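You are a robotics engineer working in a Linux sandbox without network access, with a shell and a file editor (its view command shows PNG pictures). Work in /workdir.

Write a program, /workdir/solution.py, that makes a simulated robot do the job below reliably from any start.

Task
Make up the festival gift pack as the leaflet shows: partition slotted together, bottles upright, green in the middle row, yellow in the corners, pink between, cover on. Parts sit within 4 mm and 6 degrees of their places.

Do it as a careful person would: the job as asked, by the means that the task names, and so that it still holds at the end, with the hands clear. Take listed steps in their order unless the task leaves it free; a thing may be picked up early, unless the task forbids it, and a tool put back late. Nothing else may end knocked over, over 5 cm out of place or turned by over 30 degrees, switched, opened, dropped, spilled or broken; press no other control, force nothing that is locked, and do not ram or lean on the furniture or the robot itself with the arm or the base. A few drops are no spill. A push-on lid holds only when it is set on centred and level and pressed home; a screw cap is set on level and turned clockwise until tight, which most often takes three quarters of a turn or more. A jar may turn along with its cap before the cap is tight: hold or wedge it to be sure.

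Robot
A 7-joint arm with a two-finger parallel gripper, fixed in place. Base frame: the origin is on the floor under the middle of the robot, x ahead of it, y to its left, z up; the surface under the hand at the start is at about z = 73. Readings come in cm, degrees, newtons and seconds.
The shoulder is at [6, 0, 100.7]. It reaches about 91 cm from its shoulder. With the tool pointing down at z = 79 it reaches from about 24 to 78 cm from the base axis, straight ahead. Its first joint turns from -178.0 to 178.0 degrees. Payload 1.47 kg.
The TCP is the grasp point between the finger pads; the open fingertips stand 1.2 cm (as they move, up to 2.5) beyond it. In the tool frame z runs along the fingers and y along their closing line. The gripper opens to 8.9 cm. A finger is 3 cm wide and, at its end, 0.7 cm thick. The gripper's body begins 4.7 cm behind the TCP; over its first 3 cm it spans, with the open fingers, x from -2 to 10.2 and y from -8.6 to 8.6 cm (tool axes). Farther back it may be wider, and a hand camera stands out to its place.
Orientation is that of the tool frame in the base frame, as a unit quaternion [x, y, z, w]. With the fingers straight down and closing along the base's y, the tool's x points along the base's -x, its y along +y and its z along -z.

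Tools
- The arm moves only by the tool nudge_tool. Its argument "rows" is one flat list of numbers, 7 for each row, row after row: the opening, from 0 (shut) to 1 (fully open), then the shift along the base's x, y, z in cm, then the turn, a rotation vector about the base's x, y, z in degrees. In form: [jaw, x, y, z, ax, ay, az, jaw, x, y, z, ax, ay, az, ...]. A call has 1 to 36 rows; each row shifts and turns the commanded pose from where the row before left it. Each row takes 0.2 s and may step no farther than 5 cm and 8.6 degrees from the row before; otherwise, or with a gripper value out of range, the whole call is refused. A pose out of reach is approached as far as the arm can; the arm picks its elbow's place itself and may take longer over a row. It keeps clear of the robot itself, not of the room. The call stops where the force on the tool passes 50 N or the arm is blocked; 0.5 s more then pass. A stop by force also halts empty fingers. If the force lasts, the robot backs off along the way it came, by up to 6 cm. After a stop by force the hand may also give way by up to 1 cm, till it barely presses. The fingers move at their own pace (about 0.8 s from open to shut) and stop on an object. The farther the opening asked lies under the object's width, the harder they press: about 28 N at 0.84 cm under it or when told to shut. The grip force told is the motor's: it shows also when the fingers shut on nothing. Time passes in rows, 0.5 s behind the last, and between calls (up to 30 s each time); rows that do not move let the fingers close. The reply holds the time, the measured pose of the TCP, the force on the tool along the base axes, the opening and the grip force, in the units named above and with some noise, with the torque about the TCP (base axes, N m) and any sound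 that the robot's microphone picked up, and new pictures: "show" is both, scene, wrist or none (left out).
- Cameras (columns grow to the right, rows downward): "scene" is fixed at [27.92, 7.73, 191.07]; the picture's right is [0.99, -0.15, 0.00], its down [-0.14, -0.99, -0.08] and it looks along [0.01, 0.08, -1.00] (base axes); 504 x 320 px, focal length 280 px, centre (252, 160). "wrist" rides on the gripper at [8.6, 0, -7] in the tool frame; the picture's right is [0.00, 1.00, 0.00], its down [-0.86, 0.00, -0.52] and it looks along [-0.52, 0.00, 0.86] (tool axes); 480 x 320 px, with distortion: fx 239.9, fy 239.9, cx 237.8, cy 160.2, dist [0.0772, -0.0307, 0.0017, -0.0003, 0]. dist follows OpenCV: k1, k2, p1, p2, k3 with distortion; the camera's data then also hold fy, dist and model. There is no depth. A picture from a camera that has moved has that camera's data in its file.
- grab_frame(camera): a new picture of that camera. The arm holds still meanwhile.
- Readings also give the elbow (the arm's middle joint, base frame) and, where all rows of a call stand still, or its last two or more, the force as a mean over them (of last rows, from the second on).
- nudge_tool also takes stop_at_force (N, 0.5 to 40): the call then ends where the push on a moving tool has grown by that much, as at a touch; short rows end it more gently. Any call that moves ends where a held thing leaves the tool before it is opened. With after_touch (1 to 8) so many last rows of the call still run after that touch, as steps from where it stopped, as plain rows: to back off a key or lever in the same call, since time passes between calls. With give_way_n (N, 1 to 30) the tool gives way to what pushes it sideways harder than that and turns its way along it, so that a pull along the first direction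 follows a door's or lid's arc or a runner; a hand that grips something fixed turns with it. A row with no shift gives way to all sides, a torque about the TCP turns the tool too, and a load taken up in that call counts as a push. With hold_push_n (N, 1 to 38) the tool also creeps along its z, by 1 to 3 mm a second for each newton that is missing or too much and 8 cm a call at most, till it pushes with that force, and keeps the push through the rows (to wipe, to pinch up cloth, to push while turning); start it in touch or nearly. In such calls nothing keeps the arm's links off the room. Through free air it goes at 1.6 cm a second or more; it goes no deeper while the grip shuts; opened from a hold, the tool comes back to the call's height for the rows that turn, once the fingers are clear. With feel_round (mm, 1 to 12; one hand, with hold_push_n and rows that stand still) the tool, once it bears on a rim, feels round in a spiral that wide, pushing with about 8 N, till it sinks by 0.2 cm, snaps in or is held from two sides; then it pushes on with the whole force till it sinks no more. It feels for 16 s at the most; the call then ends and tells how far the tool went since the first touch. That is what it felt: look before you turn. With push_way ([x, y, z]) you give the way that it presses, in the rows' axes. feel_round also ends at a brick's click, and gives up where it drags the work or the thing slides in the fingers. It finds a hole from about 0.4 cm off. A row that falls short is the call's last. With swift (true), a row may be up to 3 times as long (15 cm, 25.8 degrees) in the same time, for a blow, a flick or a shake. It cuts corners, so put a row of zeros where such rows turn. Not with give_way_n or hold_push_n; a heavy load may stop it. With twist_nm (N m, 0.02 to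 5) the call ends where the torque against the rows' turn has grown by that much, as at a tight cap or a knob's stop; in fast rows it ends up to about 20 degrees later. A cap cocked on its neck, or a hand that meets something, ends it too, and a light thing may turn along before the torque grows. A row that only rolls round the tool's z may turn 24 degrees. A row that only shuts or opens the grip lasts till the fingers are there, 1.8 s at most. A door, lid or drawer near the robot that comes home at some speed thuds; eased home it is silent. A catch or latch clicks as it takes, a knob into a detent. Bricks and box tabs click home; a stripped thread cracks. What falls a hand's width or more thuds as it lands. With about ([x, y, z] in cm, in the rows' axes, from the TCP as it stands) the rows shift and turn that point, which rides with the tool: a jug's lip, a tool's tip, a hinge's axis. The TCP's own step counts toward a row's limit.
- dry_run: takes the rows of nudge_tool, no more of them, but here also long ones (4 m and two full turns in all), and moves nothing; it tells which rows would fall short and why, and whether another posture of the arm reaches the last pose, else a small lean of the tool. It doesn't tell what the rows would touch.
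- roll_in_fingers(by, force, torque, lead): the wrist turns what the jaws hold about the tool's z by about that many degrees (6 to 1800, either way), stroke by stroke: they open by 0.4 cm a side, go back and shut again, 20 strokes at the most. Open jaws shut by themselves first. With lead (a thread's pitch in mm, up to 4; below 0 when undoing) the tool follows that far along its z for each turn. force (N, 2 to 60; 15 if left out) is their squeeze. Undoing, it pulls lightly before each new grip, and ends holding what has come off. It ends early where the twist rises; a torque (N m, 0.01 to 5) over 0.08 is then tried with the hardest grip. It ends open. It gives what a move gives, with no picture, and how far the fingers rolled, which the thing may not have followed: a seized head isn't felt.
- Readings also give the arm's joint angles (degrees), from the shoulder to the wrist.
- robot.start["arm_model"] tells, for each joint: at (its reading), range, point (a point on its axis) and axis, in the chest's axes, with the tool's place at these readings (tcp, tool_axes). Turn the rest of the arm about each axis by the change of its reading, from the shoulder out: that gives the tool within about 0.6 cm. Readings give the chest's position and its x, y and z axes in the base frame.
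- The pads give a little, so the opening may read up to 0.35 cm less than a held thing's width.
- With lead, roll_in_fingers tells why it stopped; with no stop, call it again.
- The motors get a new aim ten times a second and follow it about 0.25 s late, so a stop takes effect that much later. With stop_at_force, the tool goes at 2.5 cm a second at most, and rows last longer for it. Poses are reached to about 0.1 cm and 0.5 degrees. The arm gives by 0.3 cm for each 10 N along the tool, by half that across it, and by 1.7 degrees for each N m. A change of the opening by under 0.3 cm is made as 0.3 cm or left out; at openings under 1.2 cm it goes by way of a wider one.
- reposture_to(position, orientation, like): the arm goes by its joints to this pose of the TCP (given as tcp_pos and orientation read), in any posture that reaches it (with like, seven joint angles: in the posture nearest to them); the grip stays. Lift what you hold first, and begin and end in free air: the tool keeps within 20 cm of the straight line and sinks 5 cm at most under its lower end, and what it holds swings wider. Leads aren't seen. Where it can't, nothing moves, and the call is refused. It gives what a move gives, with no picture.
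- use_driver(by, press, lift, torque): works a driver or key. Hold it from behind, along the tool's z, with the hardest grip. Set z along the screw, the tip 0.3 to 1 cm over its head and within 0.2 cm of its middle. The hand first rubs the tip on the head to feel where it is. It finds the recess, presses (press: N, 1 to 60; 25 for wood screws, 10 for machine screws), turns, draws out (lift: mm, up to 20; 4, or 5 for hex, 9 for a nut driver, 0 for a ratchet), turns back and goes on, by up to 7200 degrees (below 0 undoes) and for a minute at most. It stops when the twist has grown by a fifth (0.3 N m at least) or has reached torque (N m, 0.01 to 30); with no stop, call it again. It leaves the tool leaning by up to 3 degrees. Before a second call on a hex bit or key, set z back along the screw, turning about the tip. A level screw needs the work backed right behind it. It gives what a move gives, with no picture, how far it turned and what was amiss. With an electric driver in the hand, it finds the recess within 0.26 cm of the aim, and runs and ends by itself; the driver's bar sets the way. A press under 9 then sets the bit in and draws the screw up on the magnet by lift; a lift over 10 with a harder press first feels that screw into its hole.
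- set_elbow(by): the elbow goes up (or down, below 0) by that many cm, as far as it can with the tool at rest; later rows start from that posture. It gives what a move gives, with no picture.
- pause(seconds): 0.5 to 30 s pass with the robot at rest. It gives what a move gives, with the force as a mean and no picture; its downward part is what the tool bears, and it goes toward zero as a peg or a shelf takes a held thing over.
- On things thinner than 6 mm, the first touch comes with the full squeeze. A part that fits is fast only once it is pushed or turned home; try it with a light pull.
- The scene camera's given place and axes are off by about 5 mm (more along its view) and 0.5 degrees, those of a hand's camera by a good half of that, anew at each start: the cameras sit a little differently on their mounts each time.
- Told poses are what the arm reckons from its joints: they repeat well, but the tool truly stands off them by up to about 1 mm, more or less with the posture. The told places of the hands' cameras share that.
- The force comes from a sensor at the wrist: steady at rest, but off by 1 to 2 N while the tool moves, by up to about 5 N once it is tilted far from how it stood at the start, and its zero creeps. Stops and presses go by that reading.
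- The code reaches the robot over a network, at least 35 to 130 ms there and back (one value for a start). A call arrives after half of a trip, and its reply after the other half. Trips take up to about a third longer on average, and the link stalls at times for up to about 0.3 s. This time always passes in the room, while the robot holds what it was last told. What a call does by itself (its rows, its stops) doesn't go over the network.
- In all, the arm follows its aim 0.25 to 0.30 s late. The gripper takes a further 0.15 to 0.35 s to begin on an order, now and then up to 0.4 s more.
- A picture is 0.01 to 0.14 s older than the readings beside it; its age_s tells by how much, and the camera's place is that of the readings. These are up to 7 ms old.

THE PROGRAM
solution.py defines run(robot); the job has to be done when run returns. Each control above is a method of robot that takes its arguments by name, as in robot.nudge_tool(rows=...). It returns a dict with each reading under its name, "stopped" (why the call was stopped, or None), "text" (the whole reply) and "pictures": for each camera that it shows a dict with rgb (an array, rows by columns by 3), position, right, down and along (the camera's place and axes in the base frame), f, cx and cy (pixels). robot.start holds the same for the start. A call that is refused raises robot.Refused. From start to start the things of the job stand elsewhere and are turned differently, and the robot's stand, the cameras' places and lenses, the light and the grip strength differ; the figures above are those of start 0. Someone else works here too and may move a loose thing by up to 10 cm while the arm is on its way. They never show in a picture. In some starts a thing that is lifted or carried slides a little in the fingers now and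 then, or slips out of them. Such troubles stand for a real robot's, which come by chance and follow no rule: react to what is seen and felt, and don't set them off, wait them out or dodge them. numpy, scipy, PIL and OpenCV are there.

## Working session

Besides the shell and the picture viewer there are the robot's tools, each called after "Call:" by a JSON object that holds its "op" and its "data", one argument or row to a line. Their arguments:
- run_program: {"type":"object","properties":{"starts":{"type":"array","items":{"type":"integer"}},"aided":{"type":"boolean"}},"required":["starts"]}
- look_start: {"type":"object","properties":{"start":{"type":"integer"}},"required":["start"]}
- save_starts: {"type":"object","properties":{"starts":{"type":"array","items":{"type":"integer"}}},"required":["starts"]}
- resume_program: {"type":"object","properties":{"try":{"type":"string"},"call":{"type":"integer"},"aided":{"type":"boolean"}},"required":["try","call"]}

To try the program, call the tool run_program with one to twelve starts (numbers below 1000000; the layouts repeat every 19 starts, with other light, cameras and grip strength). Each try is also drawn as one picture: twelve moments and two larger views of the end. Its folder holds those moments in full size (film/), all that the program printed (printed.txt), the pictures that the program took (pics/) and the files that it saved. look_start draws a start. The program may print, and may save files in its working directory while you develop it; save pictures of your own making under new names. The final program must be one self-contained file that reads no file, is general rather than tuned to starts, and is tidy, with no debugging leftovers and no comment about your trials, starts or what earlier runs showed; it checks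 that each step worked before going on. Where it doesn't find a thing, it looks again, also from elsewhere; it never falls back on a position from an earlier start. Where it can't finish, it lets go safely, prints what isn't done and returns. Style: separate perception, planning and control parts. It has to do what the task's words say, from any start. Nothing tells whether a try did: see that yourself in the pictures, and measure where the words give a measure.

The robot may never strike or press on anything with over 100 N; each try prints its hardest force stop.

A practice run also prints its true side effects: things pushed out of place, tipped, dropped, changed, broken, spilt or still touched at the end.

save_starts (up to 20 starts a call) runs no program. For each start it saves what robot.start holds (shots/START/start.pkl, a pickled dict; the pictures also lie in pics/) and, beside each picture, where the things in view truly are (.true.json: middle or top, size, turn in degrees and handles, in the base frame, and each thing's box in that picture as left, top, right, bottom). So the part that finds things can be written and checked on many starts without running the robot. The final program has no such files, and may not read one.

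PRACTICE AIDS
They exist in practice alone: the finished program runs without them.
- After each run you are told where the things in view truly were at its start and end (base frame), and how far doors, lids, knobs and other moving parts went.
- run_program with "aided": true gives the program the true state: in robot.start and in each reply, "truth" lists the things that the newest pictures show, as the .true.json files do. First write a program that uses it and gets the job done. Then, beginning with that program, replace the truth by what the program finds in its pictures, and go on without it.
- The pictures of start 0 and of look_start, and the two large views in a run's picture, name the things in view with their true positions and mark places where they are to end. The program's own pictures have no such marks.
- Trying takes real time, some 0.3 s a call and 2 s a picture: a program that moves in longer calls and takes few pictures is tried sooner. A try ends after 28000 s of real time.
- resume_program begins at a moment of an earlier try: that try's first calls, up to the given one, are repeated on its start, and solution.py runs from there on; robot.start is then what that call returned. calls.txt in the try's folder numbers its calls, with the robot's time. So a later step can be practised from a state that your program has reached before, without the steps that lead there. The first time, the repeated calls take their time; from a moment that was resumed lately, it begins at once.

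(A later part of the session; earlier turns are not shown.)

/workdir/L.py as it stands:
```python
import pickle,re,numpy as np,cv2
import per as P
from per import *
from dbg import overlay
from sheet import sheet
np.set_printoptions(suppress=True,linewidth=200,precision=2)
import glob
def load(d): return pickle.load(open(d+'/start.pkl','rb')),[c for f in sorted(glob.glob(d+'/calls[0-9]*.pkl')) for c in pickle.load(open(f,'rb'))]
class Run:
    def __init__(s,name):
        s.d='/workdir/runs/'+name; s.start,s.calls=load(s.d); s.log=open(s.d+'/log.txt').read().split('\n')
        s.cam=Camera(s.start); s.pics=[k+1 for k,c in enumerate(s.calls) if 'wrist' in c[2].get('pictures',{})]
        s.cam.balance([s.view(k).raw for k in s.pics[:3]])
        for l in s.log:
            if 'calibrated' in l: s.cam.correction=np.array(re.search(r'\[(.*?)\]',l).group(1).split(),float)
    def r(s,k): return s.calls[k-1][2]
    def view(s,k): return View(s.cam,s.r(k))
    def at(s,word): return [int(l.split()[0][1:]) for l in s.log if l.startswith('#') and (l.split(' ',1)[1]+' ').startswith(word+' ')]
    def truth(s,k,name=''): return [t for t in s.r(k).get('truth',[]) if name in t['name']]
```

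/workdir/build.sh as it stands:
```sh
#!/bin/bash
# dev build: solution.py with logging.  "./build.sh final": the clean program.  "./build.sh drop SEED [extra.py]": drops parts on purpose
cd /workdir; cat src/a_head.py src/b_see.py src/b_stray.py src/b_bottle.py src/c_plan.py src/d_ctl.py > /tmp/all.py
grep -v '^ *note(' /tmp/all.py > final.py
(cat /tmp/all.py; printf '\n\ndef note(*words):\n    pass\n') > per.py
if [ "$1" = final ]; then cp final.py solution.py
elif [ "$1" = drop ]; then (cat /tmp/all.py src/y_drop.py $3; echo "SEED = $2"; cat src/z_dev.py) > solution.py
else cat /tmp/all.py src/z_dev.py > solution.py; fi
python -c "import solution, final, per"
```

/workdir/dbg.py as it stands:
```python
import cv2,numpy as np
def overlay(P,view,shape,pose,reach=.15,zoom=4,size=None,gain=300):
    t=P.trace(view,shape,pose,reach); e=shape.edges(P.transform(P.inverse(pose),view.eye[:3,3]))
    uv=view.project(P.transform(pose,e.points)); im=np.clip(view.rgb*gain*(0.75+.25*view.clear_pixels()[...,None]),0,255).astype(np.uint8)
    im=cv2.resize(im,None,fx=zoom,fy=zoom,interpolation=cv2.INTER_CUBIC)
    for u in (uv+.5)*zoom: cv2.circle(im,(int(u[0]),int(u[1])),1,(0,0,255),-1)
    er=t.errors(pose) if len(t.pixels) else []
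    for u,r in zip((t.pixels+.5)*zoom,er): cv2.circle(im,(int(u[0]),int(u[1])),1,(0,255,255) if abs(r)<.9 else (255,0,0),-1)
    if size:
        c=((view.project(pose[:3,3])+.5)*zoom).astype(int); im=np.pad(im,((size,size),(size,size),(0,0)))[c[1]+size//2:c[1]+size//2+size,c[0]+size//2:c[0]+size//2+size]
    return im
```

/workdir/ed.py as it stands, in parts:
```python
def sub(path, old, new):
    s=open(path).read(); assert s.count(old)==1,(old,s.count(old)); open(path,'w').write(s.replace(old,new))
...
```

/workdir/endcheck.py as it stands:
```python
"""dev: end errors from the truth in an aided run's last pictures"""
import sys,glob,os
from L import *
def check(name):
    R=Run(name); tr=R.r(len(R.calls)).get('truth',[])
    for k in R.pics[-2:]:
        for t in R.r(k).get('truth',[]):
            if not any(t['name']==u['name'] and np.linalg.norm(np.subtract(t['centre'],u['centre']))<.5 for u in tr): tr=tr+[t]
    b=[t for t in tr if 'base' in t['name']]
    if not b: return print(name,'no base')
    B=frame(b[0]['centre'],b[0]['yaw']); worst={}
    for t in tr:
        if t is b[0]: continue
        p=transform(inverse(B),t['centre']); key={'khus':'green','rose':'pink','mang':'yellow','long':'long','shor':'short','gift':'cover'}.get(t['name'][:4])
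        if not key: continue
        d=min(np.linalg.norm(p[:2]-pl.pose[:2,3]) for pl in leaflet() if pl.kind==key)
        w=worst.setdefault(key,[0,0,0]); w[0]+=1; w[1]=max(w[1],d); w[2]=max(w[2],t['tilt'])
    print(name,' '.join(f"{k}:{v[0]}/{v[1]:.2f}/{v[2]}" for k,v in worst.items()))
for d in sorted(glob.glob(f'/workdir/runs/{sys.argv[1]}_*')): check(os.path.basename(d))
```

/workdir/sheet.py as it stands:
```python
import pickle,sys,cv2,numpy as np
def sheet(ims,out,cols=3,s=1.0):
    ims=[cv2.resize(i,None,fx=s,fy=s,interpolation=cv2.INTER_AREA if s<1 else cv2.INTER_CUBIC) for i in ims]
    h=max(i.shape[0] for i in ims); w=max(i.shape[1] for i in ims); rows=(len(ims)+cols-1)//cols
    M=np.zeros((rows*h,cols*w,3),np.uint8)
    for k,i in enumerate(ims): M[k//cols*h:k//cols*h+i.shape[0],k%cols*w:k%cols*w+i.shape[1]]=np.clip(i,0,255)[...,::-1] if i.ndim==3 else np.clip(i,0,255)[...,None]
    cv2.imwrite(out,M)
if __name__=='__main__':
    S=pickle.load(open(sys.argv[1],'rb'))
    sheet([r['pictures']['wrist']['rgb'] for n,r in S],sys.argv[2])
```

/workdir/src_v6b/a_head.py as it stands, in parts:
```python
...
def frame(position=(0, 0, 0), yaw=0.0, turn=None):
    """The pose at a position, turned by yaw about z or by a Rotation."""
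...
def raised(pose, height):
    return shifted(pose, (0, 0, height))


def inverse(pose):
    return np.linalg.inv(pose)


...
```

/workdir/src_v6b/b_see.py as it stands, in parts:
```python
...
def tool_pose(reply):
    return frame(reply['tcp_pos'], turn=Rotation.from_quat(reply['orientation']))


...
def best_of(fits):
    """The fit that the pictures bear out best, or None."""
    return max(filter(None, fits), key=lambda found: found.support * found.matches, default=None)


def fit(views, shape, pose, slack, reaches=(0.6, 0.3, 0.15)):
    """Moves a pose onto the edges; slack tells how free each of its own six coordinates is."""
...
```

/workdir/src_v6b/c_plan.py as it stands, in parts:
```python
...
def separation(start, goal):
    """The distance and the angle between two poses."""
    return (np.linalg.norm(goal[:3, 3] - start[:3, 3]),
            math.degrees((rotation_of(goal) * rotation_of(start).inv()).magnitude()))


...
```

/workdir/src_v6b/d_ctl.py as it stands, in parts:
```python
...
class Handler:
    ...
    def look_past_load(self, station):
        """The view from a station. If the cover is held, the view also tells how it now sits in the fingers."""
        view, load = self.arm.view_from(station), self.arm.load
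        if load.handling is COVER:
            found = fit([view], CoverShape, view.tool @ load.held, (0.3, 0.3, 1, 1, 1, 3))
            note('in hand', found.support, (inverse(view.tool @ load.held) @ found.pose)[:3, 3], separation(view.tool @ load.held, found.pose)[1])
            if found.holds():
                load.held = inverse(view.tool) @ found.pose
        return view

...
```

```bash
cd /workdir && python endcheck.py 064; for n in 85 92 93; do grep -A3 PRETEND runs/064_start$n/log.txt | cut -c1-150 | grep -v "^--" | head -22; echo; done | awk '{print substr($0,1,110)}' | head -30; k=$(grep -n "cover hover" runs/064_start93/log.txt | head -1 | cut -d: -f1); tail -n +$k runs/064_start93/log.txt | cut -c1-190 | head -120
```

```text
064_start85 cover:1/0.00/0 long:2/0.09/0 short:3/0.09/0 yellow:3/0.13/0 pink:2/0.08/0 green:4/0.16/0
064_start92 cover:1/0.14/0 long:2/0.09/0 short:3/0.16/1 yellow:3/0.24/0 pink:2/0.08/0 green:4/0.20/0
064_start93 cover:1/0.14/0 long:2/0.10/0 short:3/0.10/0 yellow:3/0.13/0 pink:2/0.10/0 green:4/0.13/0
#67 PRETEND long strip
#68 base [[19.92 38.7  79.16] yaw -36.2 tilt 0.0 sup 0.03 n 3 sd [0.43 0.03 0.   0.   0.   0.36]]
#68 base [[28.46 41.93 79.16] yaw -51.1 tilt 0.0 sup 0.83 n 201 sd [0.01 0.01 0.   0.   0.   0.07]]
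#72   press [26.37 40.3  87.47] [-0.11  0.29 -0.12] [-0.08 -0.03  0.  ]
#208 PRETEND green bottle
#209 base [[24.62 33.88 79.16] yaw -35.1 tilt 0.0 sup 0.03 n 8 sd [0.07 0.03 0.   0.   0.   0.18]]
#209 base [[28.5  41.9  79.16] yaw -51.2 tilt 0.0 sup 0.96 n 133 sd [0.01 0.01 0.   0.   0.   0.07]]
#212 down [ 0.09  0.05 -0.09]
#304 PRETEND yellow bottle
#305 base [[23.19 50.03 79.16] yaw -53.0 tilt 0.0 sup 0.06 n 10 sd [0.09 0.06 0.   0.   0.   0.65]]
#305 base [[28.54 41.96 79.16] yaw -51.1 tilt 0.0 sup 0.86 n 136 sd [0.02 0.01 0.   0.   0.   0.08]]
#308 down [ 0.02 -0.01  0.03]

#68 PRETEND long strip
#69 base [[33.21 42.83 79.08] yaw 67.4 tilt 0.0 sup 0.01 n 3 sd [0.04 0.08 0.   0.   0.   0.55]]
#69 base [[41.66 45.91 79.08] yaw 52.5 tilt 0.0 sup 0.98 n 169 sd [0.01 0.01 0.   0.   0.   0.06]]
#73   press [43.51 44.06 87.41] [ 0.32 -0.42 -0.04] [0.04 0.07 0.02]
#235 PRETEND green bottle
#236 base [[36.5  38.4  79.08] yaw 57.7 tilt 0.0 sup 0.06 n 18 sd [0.43 0.07 0.   0.   0.   0.57]]
#237 base [[35.8  37.38 79.08] yaw 56.5 tilt 0.0 sup 0.11 n 26 sd [0.05 0.07 0.   0.   0.   0.6 ]]
#237 base [[41.72 45.82 79.08] yaw 52.2 tilt 0.0 sup 0.80 n 107 sd [0.01 0.01 0.   0.   0.   0.1 ]]
#332 PRETEND yellow bottle
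#333 base [[36.85 54.07 79.08] yaw 40.6 tilt 0.0 sup 0.10 n 21 sd [0.43 0.02 0.   0.   0.   0.34]]
#333 base [[41.62 45.74 79.08] yaw 52.4 tilt 0.0 sup 0.97 n 144 sd [0.03 0.01 0.   0.   0.   0.07]]
#336 down [ 0.01  0.07 -0.09]

#67 PRETEND long strip
#68 resync 0.13
#68 base [[29.42 32.32 79.11] yaw -77.7 tilt 0.0 sup 0.24 n 49 sd [0.03 0.01 0.   0.   0.   0.14]]
#68 base [[36.94 33.96 79.11] yaw -77.6 tilt 0.0 sup 0.85 n 192 sd [0.01 0.01 0.   0.   0.   0.06]]
#398 cover hover 0 [[18.66 62.31 82.91] yaw 138.5 tilt 0.0 sup 1.00 n 146 sd [0.01 0.01 0.02 0.   0.   0.03]]
#400 gripped 3.57 [-0.02 -0.01  2.93]
#402 in hand 0.18 [ 0.05 -0.53 -0.73] 4.13
#402 base [[36.98 33.96 79.11] yaw -77.5 tilt 0.0 sup 0.89 n 420 sd [0.   0.   0.   0.   0.   0.03]]
#405 down [0.06 0.04 1.02]
#406 resync 0.15
#406   press [36.98 33.95 91.06] [-0.41 -0.17  3.84] [-0.07 -0.07 -0.08]
#407   press [36.97 33.94 91.06] [-0.72 -0.33  4.32] [0.38 0.19 0.15]
#408   press [36.97 33.93 91.06] [-0.11 -0.33  2.03] [0.13 0.06 0.04]
#409   press [36.96 33.95 91.06] [-0.69 -0.47  3.75] [-0.06 -0.07 -0.07]
#410   press [36.96 33.94 91.07] [-0.82 -0.4   4.31] [-0.05 -0.04 -0.01]
#411   press [36.96 33.91 91.05] [1.37 0.64 4.25] [-0.21 -0.11 -0.19]
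#412 resync 0.13
#412   press [36.96 33.9  91.05] [0.96 0.29 2.47] [-0.28 -0.1  -0.09]
#412 AGAIN
#414 in hand 0.03 [-0.02  0.93 -1.04] 0.43
#414 base [[36.97 33.95 79.11] yaw -77.5 tilt 0.0 sup 0.86 n 410 sd [0.   0.   0.   0.   0.   0.03]]
#417 down [0.08 0.04 1.02]
#418 resync 0.17
#418   press [36.96 33.93 91.06] [-0.07 -0.28  3.9 ] [0.34 0.21 0.1 ]
#419   press [36.95 33.93 91.06] [-0.51 -0.35  4.4 ] [-0.15 -0.04 -0.09]
#420   press [36.94 33.92 91.06] [-0.1   0.07  2.45] [-0.1  -0.03 -0.1 ]
#421   press [36.94 33.92 91.06] [-0.29 -0.19  4.  ] [-0.33 -0.16 -0.17]
#422   press [36.94 33.92 91.06] [-0.34 -0.57  4.16] [-0.38 -0.22 -0.15]
#423   press [36.93 33.91 91.06] [-0.04 -0.14  1.82] [-0.11 -0.05 -0.03]
#424   press [36.93 33.93 91.07] [-0.38 -0.11  3.5 ] [0.06 0.09 0.04]
#424 AGAIN
#426 resync 0.15
#426 in hand 0.44 [ 0.01 -0.07 -0.96] 0.29
#426 base [[36.97 33.98 79.11] yaw -77.5 tilt 0.0 sup 0.86 n 409 sd [0.   0.   0.   0.   0.   0.03]]
#429 down [0.05 0.06 1.03]
#430   press [36.99 33.87 91.05] [-0.42  0.22  3.98] [-0.2  -0.18 -0.2 ]
#431 resync 0.14
#431   press [36.97 33.86 91.05] [-0.7  -0.08  4.7 ] [ 0.1   0.02 -0.01]
#432   press [36.96 33.85 91.05] [-0.33 -0.15  2.45] [0.19 0.14 0.07]
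#433   press [36.96 33.85 91.05] [-0.71 -0.36  3.94] [ 0.09  0.01 -0.01]
#434   press [36.96 33.85 91.05] [-0.74 -0.16  4.31] [-0.46 -0.21 -0.16]
#435   press [36.95 33.84 91.06] [1.97 1.5  2.28] [ 0.03 -0.01 -0.01]
#436   press [36.99 33.89 91.06] [-0.87 -1.06  6.21] [-0.04  0.08  0.1 ]
#436 AGAIN
#438 resync 0.17
#438 in hand 0.03 [-0.01  0.98 -1.05] 0.46
#438 base [[36.99 33.96 79.11] yaw -77.5 tilt 0.0 sup 0.86 n 406 sd [0.   0.   0.   0.   0.   0.03]]
#441 down [-0.01 -0.04  1.05]
#442   press [36.95 34.07 91.08] [-0.04 -2.82  2.65] [0.04 0.04 0.04]
#443 resync 0.23
#443   press [36.92 34.04 91.06] [ 0.72 -0.91  4.45] [-0.42 -0.24 -0.11]
#444   press [36.92 33.97 91.05] [-0.71  0.5   4.17] [ 0.15  0.05 -0.04]
#445 resync 0.19
#445   press [36.92 33.94 91.05] [ 0.07 -0.28  2.23] [0.02 0.01 0.03]
#446   press [36.91 33.95 91.05] [-0.36 -0.45  3.69] [-0.37 -0.22 -0.14]
#447 resync 0.13
#447   press [36.92 33.94 91.06] [-0.38 -0.58  4.19] [-0.08 -0.05 -0.06]
#448   press [36.91 33.95 91.06] [-0.6  -0.56  4.4 ] [-0.1  -0.09 -0.06]
#448 AGAIN
#450 resync 0.19
#450 in hand 0.03 [-0.01  0.94 -1.06] 0.52
#450 base [[36.97 33.96 79.11] yaw -77.5 tilt 0.0 sup 0.88 n 416 sd [0.   0.   0.   0.   0.   0.03]]
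#453 down [-0.01  0.05  1.05]
#454   press [37.12 34.04 91.09] [-0.91 -0.52  1.09] [ 0.1  -0.05 -0.07]
#455 resync 0.23
#455   press [37.09 34.05 91.07] [-2.36 -1.73  4.92] [0.25 0.11 0.2 ]
#456   press [37.03 33.91 91.07] [0.33 0.31 3.75] [0.16 0.03 0.08]
#457   press [36.98 33.9  91.07] [-0.11 -0.57  4.49] [0.09 0.07 0.  ]
#458 resync 0.16
#458   press [36.98 33.89 91.08] [-0.34 -0.21  2.17] [0.17 0.05 0.07]
#459 resync 0.16
#459   press [37.05 33.96 91.08] [-0.86 -0.47  3.64] [-0.38 -0.29 -0.18]
#460   press [36.95 33.89 91.08] [ 0.07 -0.24  4.29] [-0.28 -0.19 -0.18]
#460 AGAIN
#462 resync 0.21
#462 in hand 0.03 [-0.01  0.95 -1.07] 0.63
#462 base [[36.98 33.99 79.11] yaw -77.5 tilt 0.0 sup 0.86 n 410 sd [0.   0.   0.   0.   0.   0.03]]
#465 down [0.07 0.07 1.03]
#466 resync 0.14
#466   press [36.9  33.99 91.08] [2.13 0.89 3.42] [-0.19 -0.1  -0.07]
#467   press [36.91 34.   91.08] [ 0.85 -0.06  4.27] [0.19 0.08 0.17]
#468   press [36.98 34.05 91.08] [-0.48 -0.56  2.76] [-0.16 -0.06 -0.08]
#469   press [36.98 34.05 91.08] [-0.8  -0.64  4.16] [-0.09 -0.05  0.01]
#470   press [36.92 34.   91.07] [0.52 0.26 4.13] [-0.04 -0.16 -0.17]
#471 resync 0.14
#471   press [36.92 33.99 91.07] [0.55 0.02 2.09] [0.13 0.11 0.15]
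#472   press [36.92 34.   91.07] [-0.32 -0.3   3.87] [-0.36 -0.21 -0.17]
#472 AGAIN
#473 MISHAP the part does not go into its place
#481 inspect cover 0.05 [0.44 0.54 4.89] 27.87
#484 inspect cover 0.05 [ 0.05 -0.08 -0.96] 10.78
#486 cover [[18.64 62.28 82.99] yaw -41.4 tilt 0.0 sup 1.00 n 156 sd [0.01 0.01 0.03 0.   0.   0.04]]
#487 cover hover 0 [[18.67 62.3  82.92] yaw 138.6 tilt 0.0 sup 1.00 n 145 sd [0.01 0.01 0.01 0.   0.   0.03]]
#489 gripped 3.57 [ 0.06 -0.    2.87]
   #490 t=1075.7 [18.65, 62.27, 92.12] gap 0.0 stop=stopped in row 7: the held thing left the tool; the commande []
#490 MISHAP the part slipped out of the fingers
#494 inspect cover 0.09 [0.35 0.54 3.83] 21.46
#497 inspect cover 0.08 [ 0.03 -0.12 -1.15] 8.18
#499 cover [[18.59 62.01 83.  ] yaw -41.8 tilt 0.0 sup 1.00 n 155 sd [0.01 0.01 0.04 0.   0.   0.04]]
#500 cover hover 0 [[18.64 62.01 82.9 ] yaw 138.2 tilt 0.0 sup 1.00 n 145 sd [0.01 0.01 0.02 0.   0.   0.03]]
#502 gripped 3.57 [0.04 0.04 2.93]
#503 PRETEND cover
#504 in hand 0.94 [ 0.01 -0.07 -0.3 ] 0.48
#504 base [[35.58 43.15 79.11] yaw -63.4 tilt 0.0 sup 0.23 n 128 sd [0.01 0.01 0.   0.   0.   0.07]]
#504 base [[36.96 34.05 79.11] yaw -77.7 tilt 0.0 sup 0.83 n 284 sd [0.01 0.01 0.   0.   0.   0.07]]
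#507 down [ 0.01 -0.    0.03]
#508 home True [ 0.01 -0.01  0.03]
#513 inspect cover 1.00 [ 0.01 -0.11  0.04] 0.15
```

```bash
cd /workdir && cat > t_cov.py <<'E'
from L import *
import glob
for d in ['064_start93']+[x.split('/')[-1] for x in sorted(glob.glob('runs/063_*')+glob.glob('runs/064_start[89][52]'))]:
    R=Run(d) if os.path.exists if False else None
E
cat > t_cov.py <<'E'
from L import *
import glob
for d in ['064_start93','064_start85','064_start92','063_start82','063_start83','063_start91']:
    R=Run(d); held=None
    for l in R.log:
        if not l.startswith('#'): continue
        w=l.split(); k=int(w[0][1:])
        if 'cover hover' in l:
            m=re.search(r'\[\[(.*?)\] yaw (\S+)',l); part=frame(np.array(m.group(1).split(),float),float(m.group(2))); held=0
        if w[1]=='gripped' and held is not None: held=inverse(tool_pose(R.r(k)))@part
        if 'in hand' in l:
            v=R.view(k); g=v.tool@held
            fs=[fit([v],CoverShape,raised(g,-s),(0.3,0.3,1,1,1,3)) for s in (0,0.5,1.0,1.5)]
            f=best_of(fs)
            print(d,k,[(round(float(q.support),2),q.matches,round(float((inverse(g)@q.pose)[2,3]),2)) for q in fs],(inverse(g)@f.pose)[:3,3],round(separation(g,f.pose)[1],2))
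E
python t_cov.py
```

```text
064_start93 402 [(0.92, 119, -1.02), (0.96, 121, -1.02), (0.96, 121, -1.02), (0.96, 121, -1.02)] [-0.03  0.   -1.02] 0.43
064_start93 414 [(0.03, 48, -1.04), (0.96, 122, -1.03), (0.96, 122, -1.03), (0.96, 122, -1.03)] [-0.02 -0.02 -1.03] 0.1
064_start93 426 [(0.44, 72, -0.96), (0.96, 121, -1.03), (0.96, 121, -1.03), (0.96, 121, -1.03)] [-0.02 -0.02 -1.03] 0.11
064_start93 438 [(0.03, 48, -1.05), (0.96, 122, -1.03), (0.96, 122, -1.03), (0.96, 122, -1.03)] [-0.02 -0.02 -1.03] 0.13
064_start93 450 [(0.03, 48, -1.06), (0.96, 121, -1.04), (0.96, 121, -1.04), (0.96, 121, -1.04)] [-0.02 -0.03 -1.04] 0.16
064_start93 462 [(0.03, 48, -1.05), (0.96, 121, -1.04), (0.96, 121, -1.04), (0.96, 121, -1.04)] [-0.02 -0.03 -1.04] 0.28
064_start93 504 [(0.94, 113, -0.3), (0.94, 113, -0.3), (0.94, 113, -0.3), (0.04, 37, -0.23)] [ 0.05 -0.06 -0.3 ] 0.49
064_start85 407 [(0.97, 119, 0.01), (0.97, 119, 0.01), (0.97, 119, 0.01), (0.97, 119, 0.01)] [ 0.09 -0.03  0.01] 0.25
064_start92 434 [(0.98, 82, 0.03), (0.98, 82, 0.03), (0.98, 82, 0.03), (0.98, 82, 0.03)] [ 0.01 -0.06  0.03] 0.59
063_start82 398 [(0.96, 125, -0.06), (0.96, 125, -0.06), (0.96, 125, -0.06), (0.07, 78, -0.06)] [ 0.01 -0.01 -0.06] 0.57
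063_start83 401 [(0.9, 72, -0.02), (0.9, 72, -0.02), (0.9, 72, -0.02), (0.87, 72, -0.02)] [ 0.   -0.06 -0.02] 0.19
063_start91 419 [(0.91, 79, -0.0), (0.91, 79, -0.0), (0.91, 79, -0.0), (0.91, 78, -0.0)] [ 0.05  0.03 -0.  ] 0.5
```

```bash
cd /workdir && cat > e_tmp.py <<'E'
from ed import *
sub(D,"""            found = fit([view], CoverShape, view.tool @ load.held, (0.3, 0.3, 1, 1, 1, 3))
""","""            guesses = [raised(view.tool @ load.held, -slid) for slid in (0, 0.7, 1.4)]
            found = best_of(fit([view], CoverShape, guess, (0.3, 0.3, 1, 1, 1, 3)) for guess in guesses)
""")
E
python e_tmp.py && ./build.sh && sed -n 1,92p src/c_plan.py; grep -h "  press" runs/063_start8[2-4]/log.txt | awk '{print}' | cut -c1-100 | sed -n '1,200p' | awk 'NR%6==0' | head -40
```

```text
# =============================================================================
# Planning: where the parts go
# =============================================================================
CARRY_HEIGHT = 15.0             # of a carried part's underside, over the table


@dataclass
class Handling:
    """What the hand has to know of a kind of part."""
    height: float
    width: float                # between the shut fingers
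    opening: float              # to take it and to let it go, clear of its neighbours
    lift: float                 # how far it has to rise straight up from where it waits
    entry: float                # how far over its seat it can first touch the pack
    slide: float                # how far it may have slid down in the fingers unseen


STRIP = Handling(STRIP_HEIGHT, STRIP_THICKNESS, opening=0.95, lift=7.5, entry=6.0, slide=1.5)
FLAT_STRIP = Handling(STRIP_THICKNESS, STRIP_HEIGHT, opening=6.9, lift=8.0, entry=1.5, slide=1.5)
BOTTLE = Handling(BOTTLE_HEIGHT, 2.9, opening=3.8, lift=14.2, entry=6.0, slide=1.5)
FALLEN_BOTTLE = replace(BOTTLE, width=2 * BOTTLE_RADIUS, opening=6.2)
COVER = Handling(COVER_HEIGHT, 3.55, opening=6.0, lift=5.0, entry=8.2, slide=0.35)


@dataclass(eq=False)
class Place:
    """Where a part ends up, in the base's frame."""
    kind: str                   # 'long' or 'short' for a strip, a bottle's colour, or 'cover'
    pose: np.ndarray

    @property
    def handling(self):
        return STRIP if self.kind in STRIP_TOPS else BOTTLE if self.kind in COLOURS else COVER

    @property
    def name(self):
        return self.kind + (' strip' if self.handling is STRIP else ' bottle' if self.handling is BOTTLE else '')

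    @property
    def drop(self):
        """From the carrying height down to the seat."""
        return CARRY_HEIGHT + self.handling.height - BASE_HEIGHT - self.pose[2, 3]

    def rises(self, part, base):
        """How far a part has to rise to the carrying height: straight up, and in all."""
        whole = (base @ self.pose)[2, 3] + self.drop - part[2, 3]
        return min(self.handling.lift, whole), whole


COVER_PLACE = Place('cover', frame((0, 0, COVER_HEIGHT - LEDGE_DEPTH)))

# A strip's poses in the frame of the cover, whose y axis points toward the robot.
STANDING_ON_COVER = frame((0, COVER_HALF[1] - 2.0, STRIP_HEIGHT))
LEANING_ON_COVER = frame((0, COVER_HALF[1] - 5.0, 0.1)) @ rolled(-35) @ frame((0, 0, STRIP_HEIGHT))


def lies_flat(strip):
    return 45 < abs(roll_of(strip)) < 135


def upended(strip):
    """The frame in the middle of a strip's lower edge, as if that were its top."""
    return strip @ frame((0, 0, -STRIP_HEIGHT)) @ rolled(180)


def face_of(strip):
    """The frame in the middle of a lying strip, with z out of its upper face."""
    return strip @ frame((0, 0, -STRIP_HEIGHT / 2)) @ rolled(-math.copysign(90, roll_of(strip)))


def resting(strip, table):
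    """A strip's pose, lifted so far that neither of its long edges lies under the table's top."""
    lowest = min(strip[2, 3], upended(strip)[2, 3])
    return raised(strip, max(0.0, table + STRIP_THICKNESS / 2 - lowest))


def jutting_from_cover(strip):
    """The pose, in the cover's frame, in which a lying strip's upper edge juts out toward the robot."""
    return frame((0, COVER_HALF[1] + 2.2, STRIP_THICKNESS / 2)) @ rolled(-90) @ frame(yaw=180 * (roll_of(strip) > 0))


def toppled(top, axis):
    """The pose of a bottle with its top at a point, named so that its y is level and its x points upward."""
    pitch = math.degrees(math.acos(axis[2]))
    return frame(top, math.degrees(math.atan2(-axis[1], -axis[0]))) @ small_move((0, 0, 0, 0, -pitch, 0))


def axis_of(bottle, margin=0.0):
    """Points along a bottle's axis, from a margin under its top to a margin over its foot."""
    return transform(bottle, np.outer(np.linspace(margin, BOTTLE_HEIGHT - margin, 7), (0, 0, -1)))


#40   press [31.63 39.43 86.35] [ 0.11 -0.23  0.03] [0.02 0.   0.  ]
#46   press [31.62 39.41 85.59] [ 0.03 -0.11  0.05] [ 0.01 -0.01  0.  ]
#73   press [35.15 35.43 87.15] [ 0.09 -0.03 -0.01] [0.01 0.01 0.01]
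#79   press [35.16 35.45 86.42] [ 0.19 -0.02  0.03] [0.   0.01 0.01]
#106   press [33.32 37.4  86.62] [ 0.16  0.17 -0.14] [-0.01  0.03  0.01]
#112   press [33.36 37.4  85.92] [ 0.25  0.03 -0.09] [0.01 0.03 0.01]
#139   press [37.33 40.91 86.76] [ 0.08  0.03 -0.04] [-0.02  0.01 -0.01]
#145   press [37.36 40.93 86.04] [-0.02  0.03  0.16] [0. 0. 0.]
#151   press [37.37 40.94 85.31] [-0.04  0.   -0.01] [-0.01  0.    0.  ]
#178   press [29.36 33.95 86.27] [0.08 0.06 0.14] [-0.01  0.01 -0.01]
#184   press [29.34 33.95 85.54] [-0.01  0.1  -0.04] [-0.02  0.    0.  ]
#38   press [39.   36.5  86.48] [ 0.16 -0.24 -0.28] [0.03 0.02 0.  ]
#44   press [39.02 36.5  85.76] [ 0.1  -0.02 -0.14] [ 0.01  0.   -0.01]
#50   press [38.88 36.38 85.15] [ 0.55 -0.49  0.57] [-0.01 -0.11  0.08]
#77   press [42.82 32.87 86.84] [ 0.02 -0.3  -0.07] [0.07 0.   0.  ]
#83   press [42.83 32.89 86.22] [ 0.15 -0.04 -0.05] [-0.01  0.01 -0.01]
#110   press [40.92 34.53 86.45] [ 0.07 -0.26 -0.23] [ 0.    0.02 -0.01]
#116   press [40.93 34.54 85.73] [ 0.49 -0.2   0.24] [-0.01  0.07 -0.01]
#143   press [44.5  38.38 86.6 ] [0.32 0.39 0.47] [-0.06  0.04 -0.01]
#149   press [44.55 38.34 85.9 ] [0.06 0.36 0.01] [-0.06  0.01 -0.01]
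#176   press [37.21 30.69 86.81] [ 0.04 -0.1   0.1 ] [0.   0.   0.01]
#182   press [37.22 30.69 86.09] [-0.34  0.29 -0.13] [-0.04 -0.06  0.  ]
#188   press [37.22 30.71 85.37] [ 0.08  0.27 -0.16] [-0.05 -0.01  0.  ]
#40   press [57.68 18.1  86.3 ] [-0.2   0.03 -0.07] [-0.02 -0.02  0.  ]
#46   press [57.57 18.18 85.7 ] [-0.33 -0.1  -0.09] [ 0.01 -0.06 -0.01]
#73   press [56.22 13.01 87.19] [ 0.19 -0.07 -0.09] [0.04 0.02 0.  ]
#79   press [56.23 13.   86.47] [ 0.17  0.06 -0.07] [0.02 0.01 0.  ]
#106   press [56.9  15.71 86.77] [ 0.09 -0.24 -0.04] [0.04 0.01 0.  ]
#112   press [56.91 15.72 86.04] [-0.02 -0.32 -0.02] [0.06 0.01 0.  ]
#118   press [56.89 15.71 85.31] [0.2  0.08 0.08] [-0.04  0.02  0.  ]
#145   press [62.05 14.23 86.42] [0.07 0.11 0.15] [-0.03  0.03  0.  ]
#151   press [62.09 14.23 85.67] [ 0.04 -0.16  0.01] [0.02 0.03 0.01]
#178   press [51.8  17.14 86.48] [ 0.03 -0.12 -0.51] [ 0.02 -0.01  0.  ]
```

```bash
cd /workdir && rm -rf src_v6b && cp -r src src_v6b && ./build.sh final && cp solution.py final_v6b.py && python unused.py; awk 'length>120' solution.py; grep -n "note(\|truth\|pickle\|open(" solution.py; python -m pyflakes solution.py 2>&1 | head; wc -l solution.py; grep -n "#" solution.py | grep -v "# ====\|# ----" | cut -c1-170 | head -90
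```

```text
unused arg edges eye
unused arg edges eye
python3.13: No module named pyflakes
2560 solution.py
20:# The parts and the hand
22:TABLE_Z = 73.0                  # first guess; the base gives the true height
23:BOARD = 0.8                     # thickness of the boards that the parts wait on
24:BOARD_HALF = (13.0, 15.0)       # of the board with the rack and the cover
25:RACK_ON_BOARD = 9.4             # from its middle, toward the table's edge
26:COMB = 1.5                      # height of the rack's two rows of teeth
30:BASE_HEIGHT = 6.0               # the base's frame is level with its gold lip
34:LEDGE_DEPTH = 1.0               # the cover stands on the ledge round the lip
35:PITCH = 5.3                     # from cell to cell
40:STRIP_SPACING = 2.3             # in the rack
41:STRIP_TOPS = {                  # the stretches of each strip's upper edge
46:STRIP_SLOTS = {                 # their middles, along the strip and up from its centre
55:CAP_RADIUS = 1.41               # at the rim of its top
56:CAP_ROUNDING = 0.1              # how far that rim lies under the top
58:LABEL = (6.2, 10.2)             # from and to which depth under the top it reaches
69:FINGER_PROFILE = ([0, 0.85, 0.9, 4.3, 7.1],             # distances from its tip,
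70:                  [0.75, 0.75, 1.42, 1.42, 4.4],        # its thickness there
71:                  [FINGER_HALF_WIDTH] * 2 + [1.0] * 3)  # and half its width
72:FINGERTIP = 2.45                # how far nearly shut fingers reach beyond the TCP
76:# Geometry
174:# Perception: the wrist camera
252:        self.bottles = []       # poses of the bottles that may be in the line of sight
253:        self.cover = None       # pose of the cover, if the view goes through it
316:# Perception: fitting a part's outline to the edges in the pictures
427:    sought: Edges               # in the part's frame
430:    across: np.ndarray          # unit normals in the picture
476:    support: float              # the share of the outline in sight that lies on an edge, in x or y, whichever is worse
478:    doubt: np.ndarray           # the standard error of each of the six coordinates
536:# Perception: finding the parts
722:# Perception: trying poses against the colours in several views
751:# Perception: finding a strip that has fallen, whichever way it lies
895:        return score, pose if score > 0.3 else pose @ rolled(-roll_of(pose))    # a dim face doesn't tell the roll
926:# Perception: finding a bottle that has fallen, whichever way it lies
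998:# Planning: where the parts go
1000:CARRY_HEIGHT = 15.0             # of a carried part's underside, over the table
1007:    width: float                # between the shut fingers
1008:    opening: float              # to take it and to let it go, clear of its neighbours
1009:    lift: float                 # how far it has to rise straight up from where it waits
1010:    entry: float                # how far over its seat it can first touch the pack
1011:    slide: float                # how far it may have slid down in the fingers unseen
1024:    kind: str                   # 'long' or 'short' for a strip, a bottle's colour, or 'cover'
1048:# A strip's poses in the frame of the cover, whose y axis points toward the robot.
1106:# Planning: poses and paths of the hand
1108:TRAVEL_HEIGHT = 25.0            # of the empty hand, over the table
1109:MARGIN = 0.15                   # between the hand and what it passes
1110:UPRIGHT_CAMERA = 29.0           # the lean at which the camera looks straight down
1111:LEANS = range(-24, 25, 8)       # with which a strip can be held
1112:STRIP_DEPTH = 1.7               # of the fingertips under a strip's upper edge, where there is room
1113:CAP_DEPTH = CAP_HEIGHT - 0.25   # they stay above the cap's lower edge, where they could catch as they open
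1183:    turn: float                 # the hand's heading in the part's frame
1185:    depth: float                # of the middle of the fingertips, under the part's top
1187:    along: float = 0.0          # from the part's middle
1189:    askew: float = 0.0          # the hand's roll about the part's x axis
1190:    lead_in: tuple = ()         # the grips by way of which the open fingers come in
1546:# Control: the arm
1572:    held: np.ndarray            # its pose in the tool's frame
1573:    way: list                   # the tool's poses by which it came from where it waited
1587:        self.aim = self.pose    # the pose that the arm was last told to hold
1750:        except Mishap:          # a stop halts the fingers too
1755:# Control: looking for things
1765:        self.crate = None       # the middle of the board that the bottles wait on
1766:        self.racked = []        # (kind, pose) of the strips that were last seen in the rack
1767:        self.slotted = []       # the places that hold their strips
1768:        self.waiting = []       # (colour, pose) of the bottles that aren't packed yet
1769:        self.packed = {}        # for each cell that holds its bottle, the bottle's pose in the base's frame
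1770:        self.fallen = {}        # for a colour, the pose of a bottle that lies where it can't be got at yet
1771:        self.twists = itertools.cycle((0, 30, -30))     # each search is made from other sides
2091:# Control: handling the parts
2173:            if arm.load.handling is not FLAT_STRIP:     # which tips in the fingers rather than push back
2210:# Control: getting back what has fallen
2217:        self.tried = []                 # the means by which the present strip was to be freed
2218:        self.pushed = np.zeros(3)       # the sum of all pushes, which the loose board may have followed
2262:        if arm.touches(grip.hover(face, -1.2), 3.0, 0.15):      # the fingertips have to stay on the table as they close
2265:        arm.follow([arm.aim], grip.opening - 1.35, rest=5, **bearing)   # lightly, so that it doesn't spring out
2390:# Control: the job
2392:ATTEMPTS = 10                   # at one place
```

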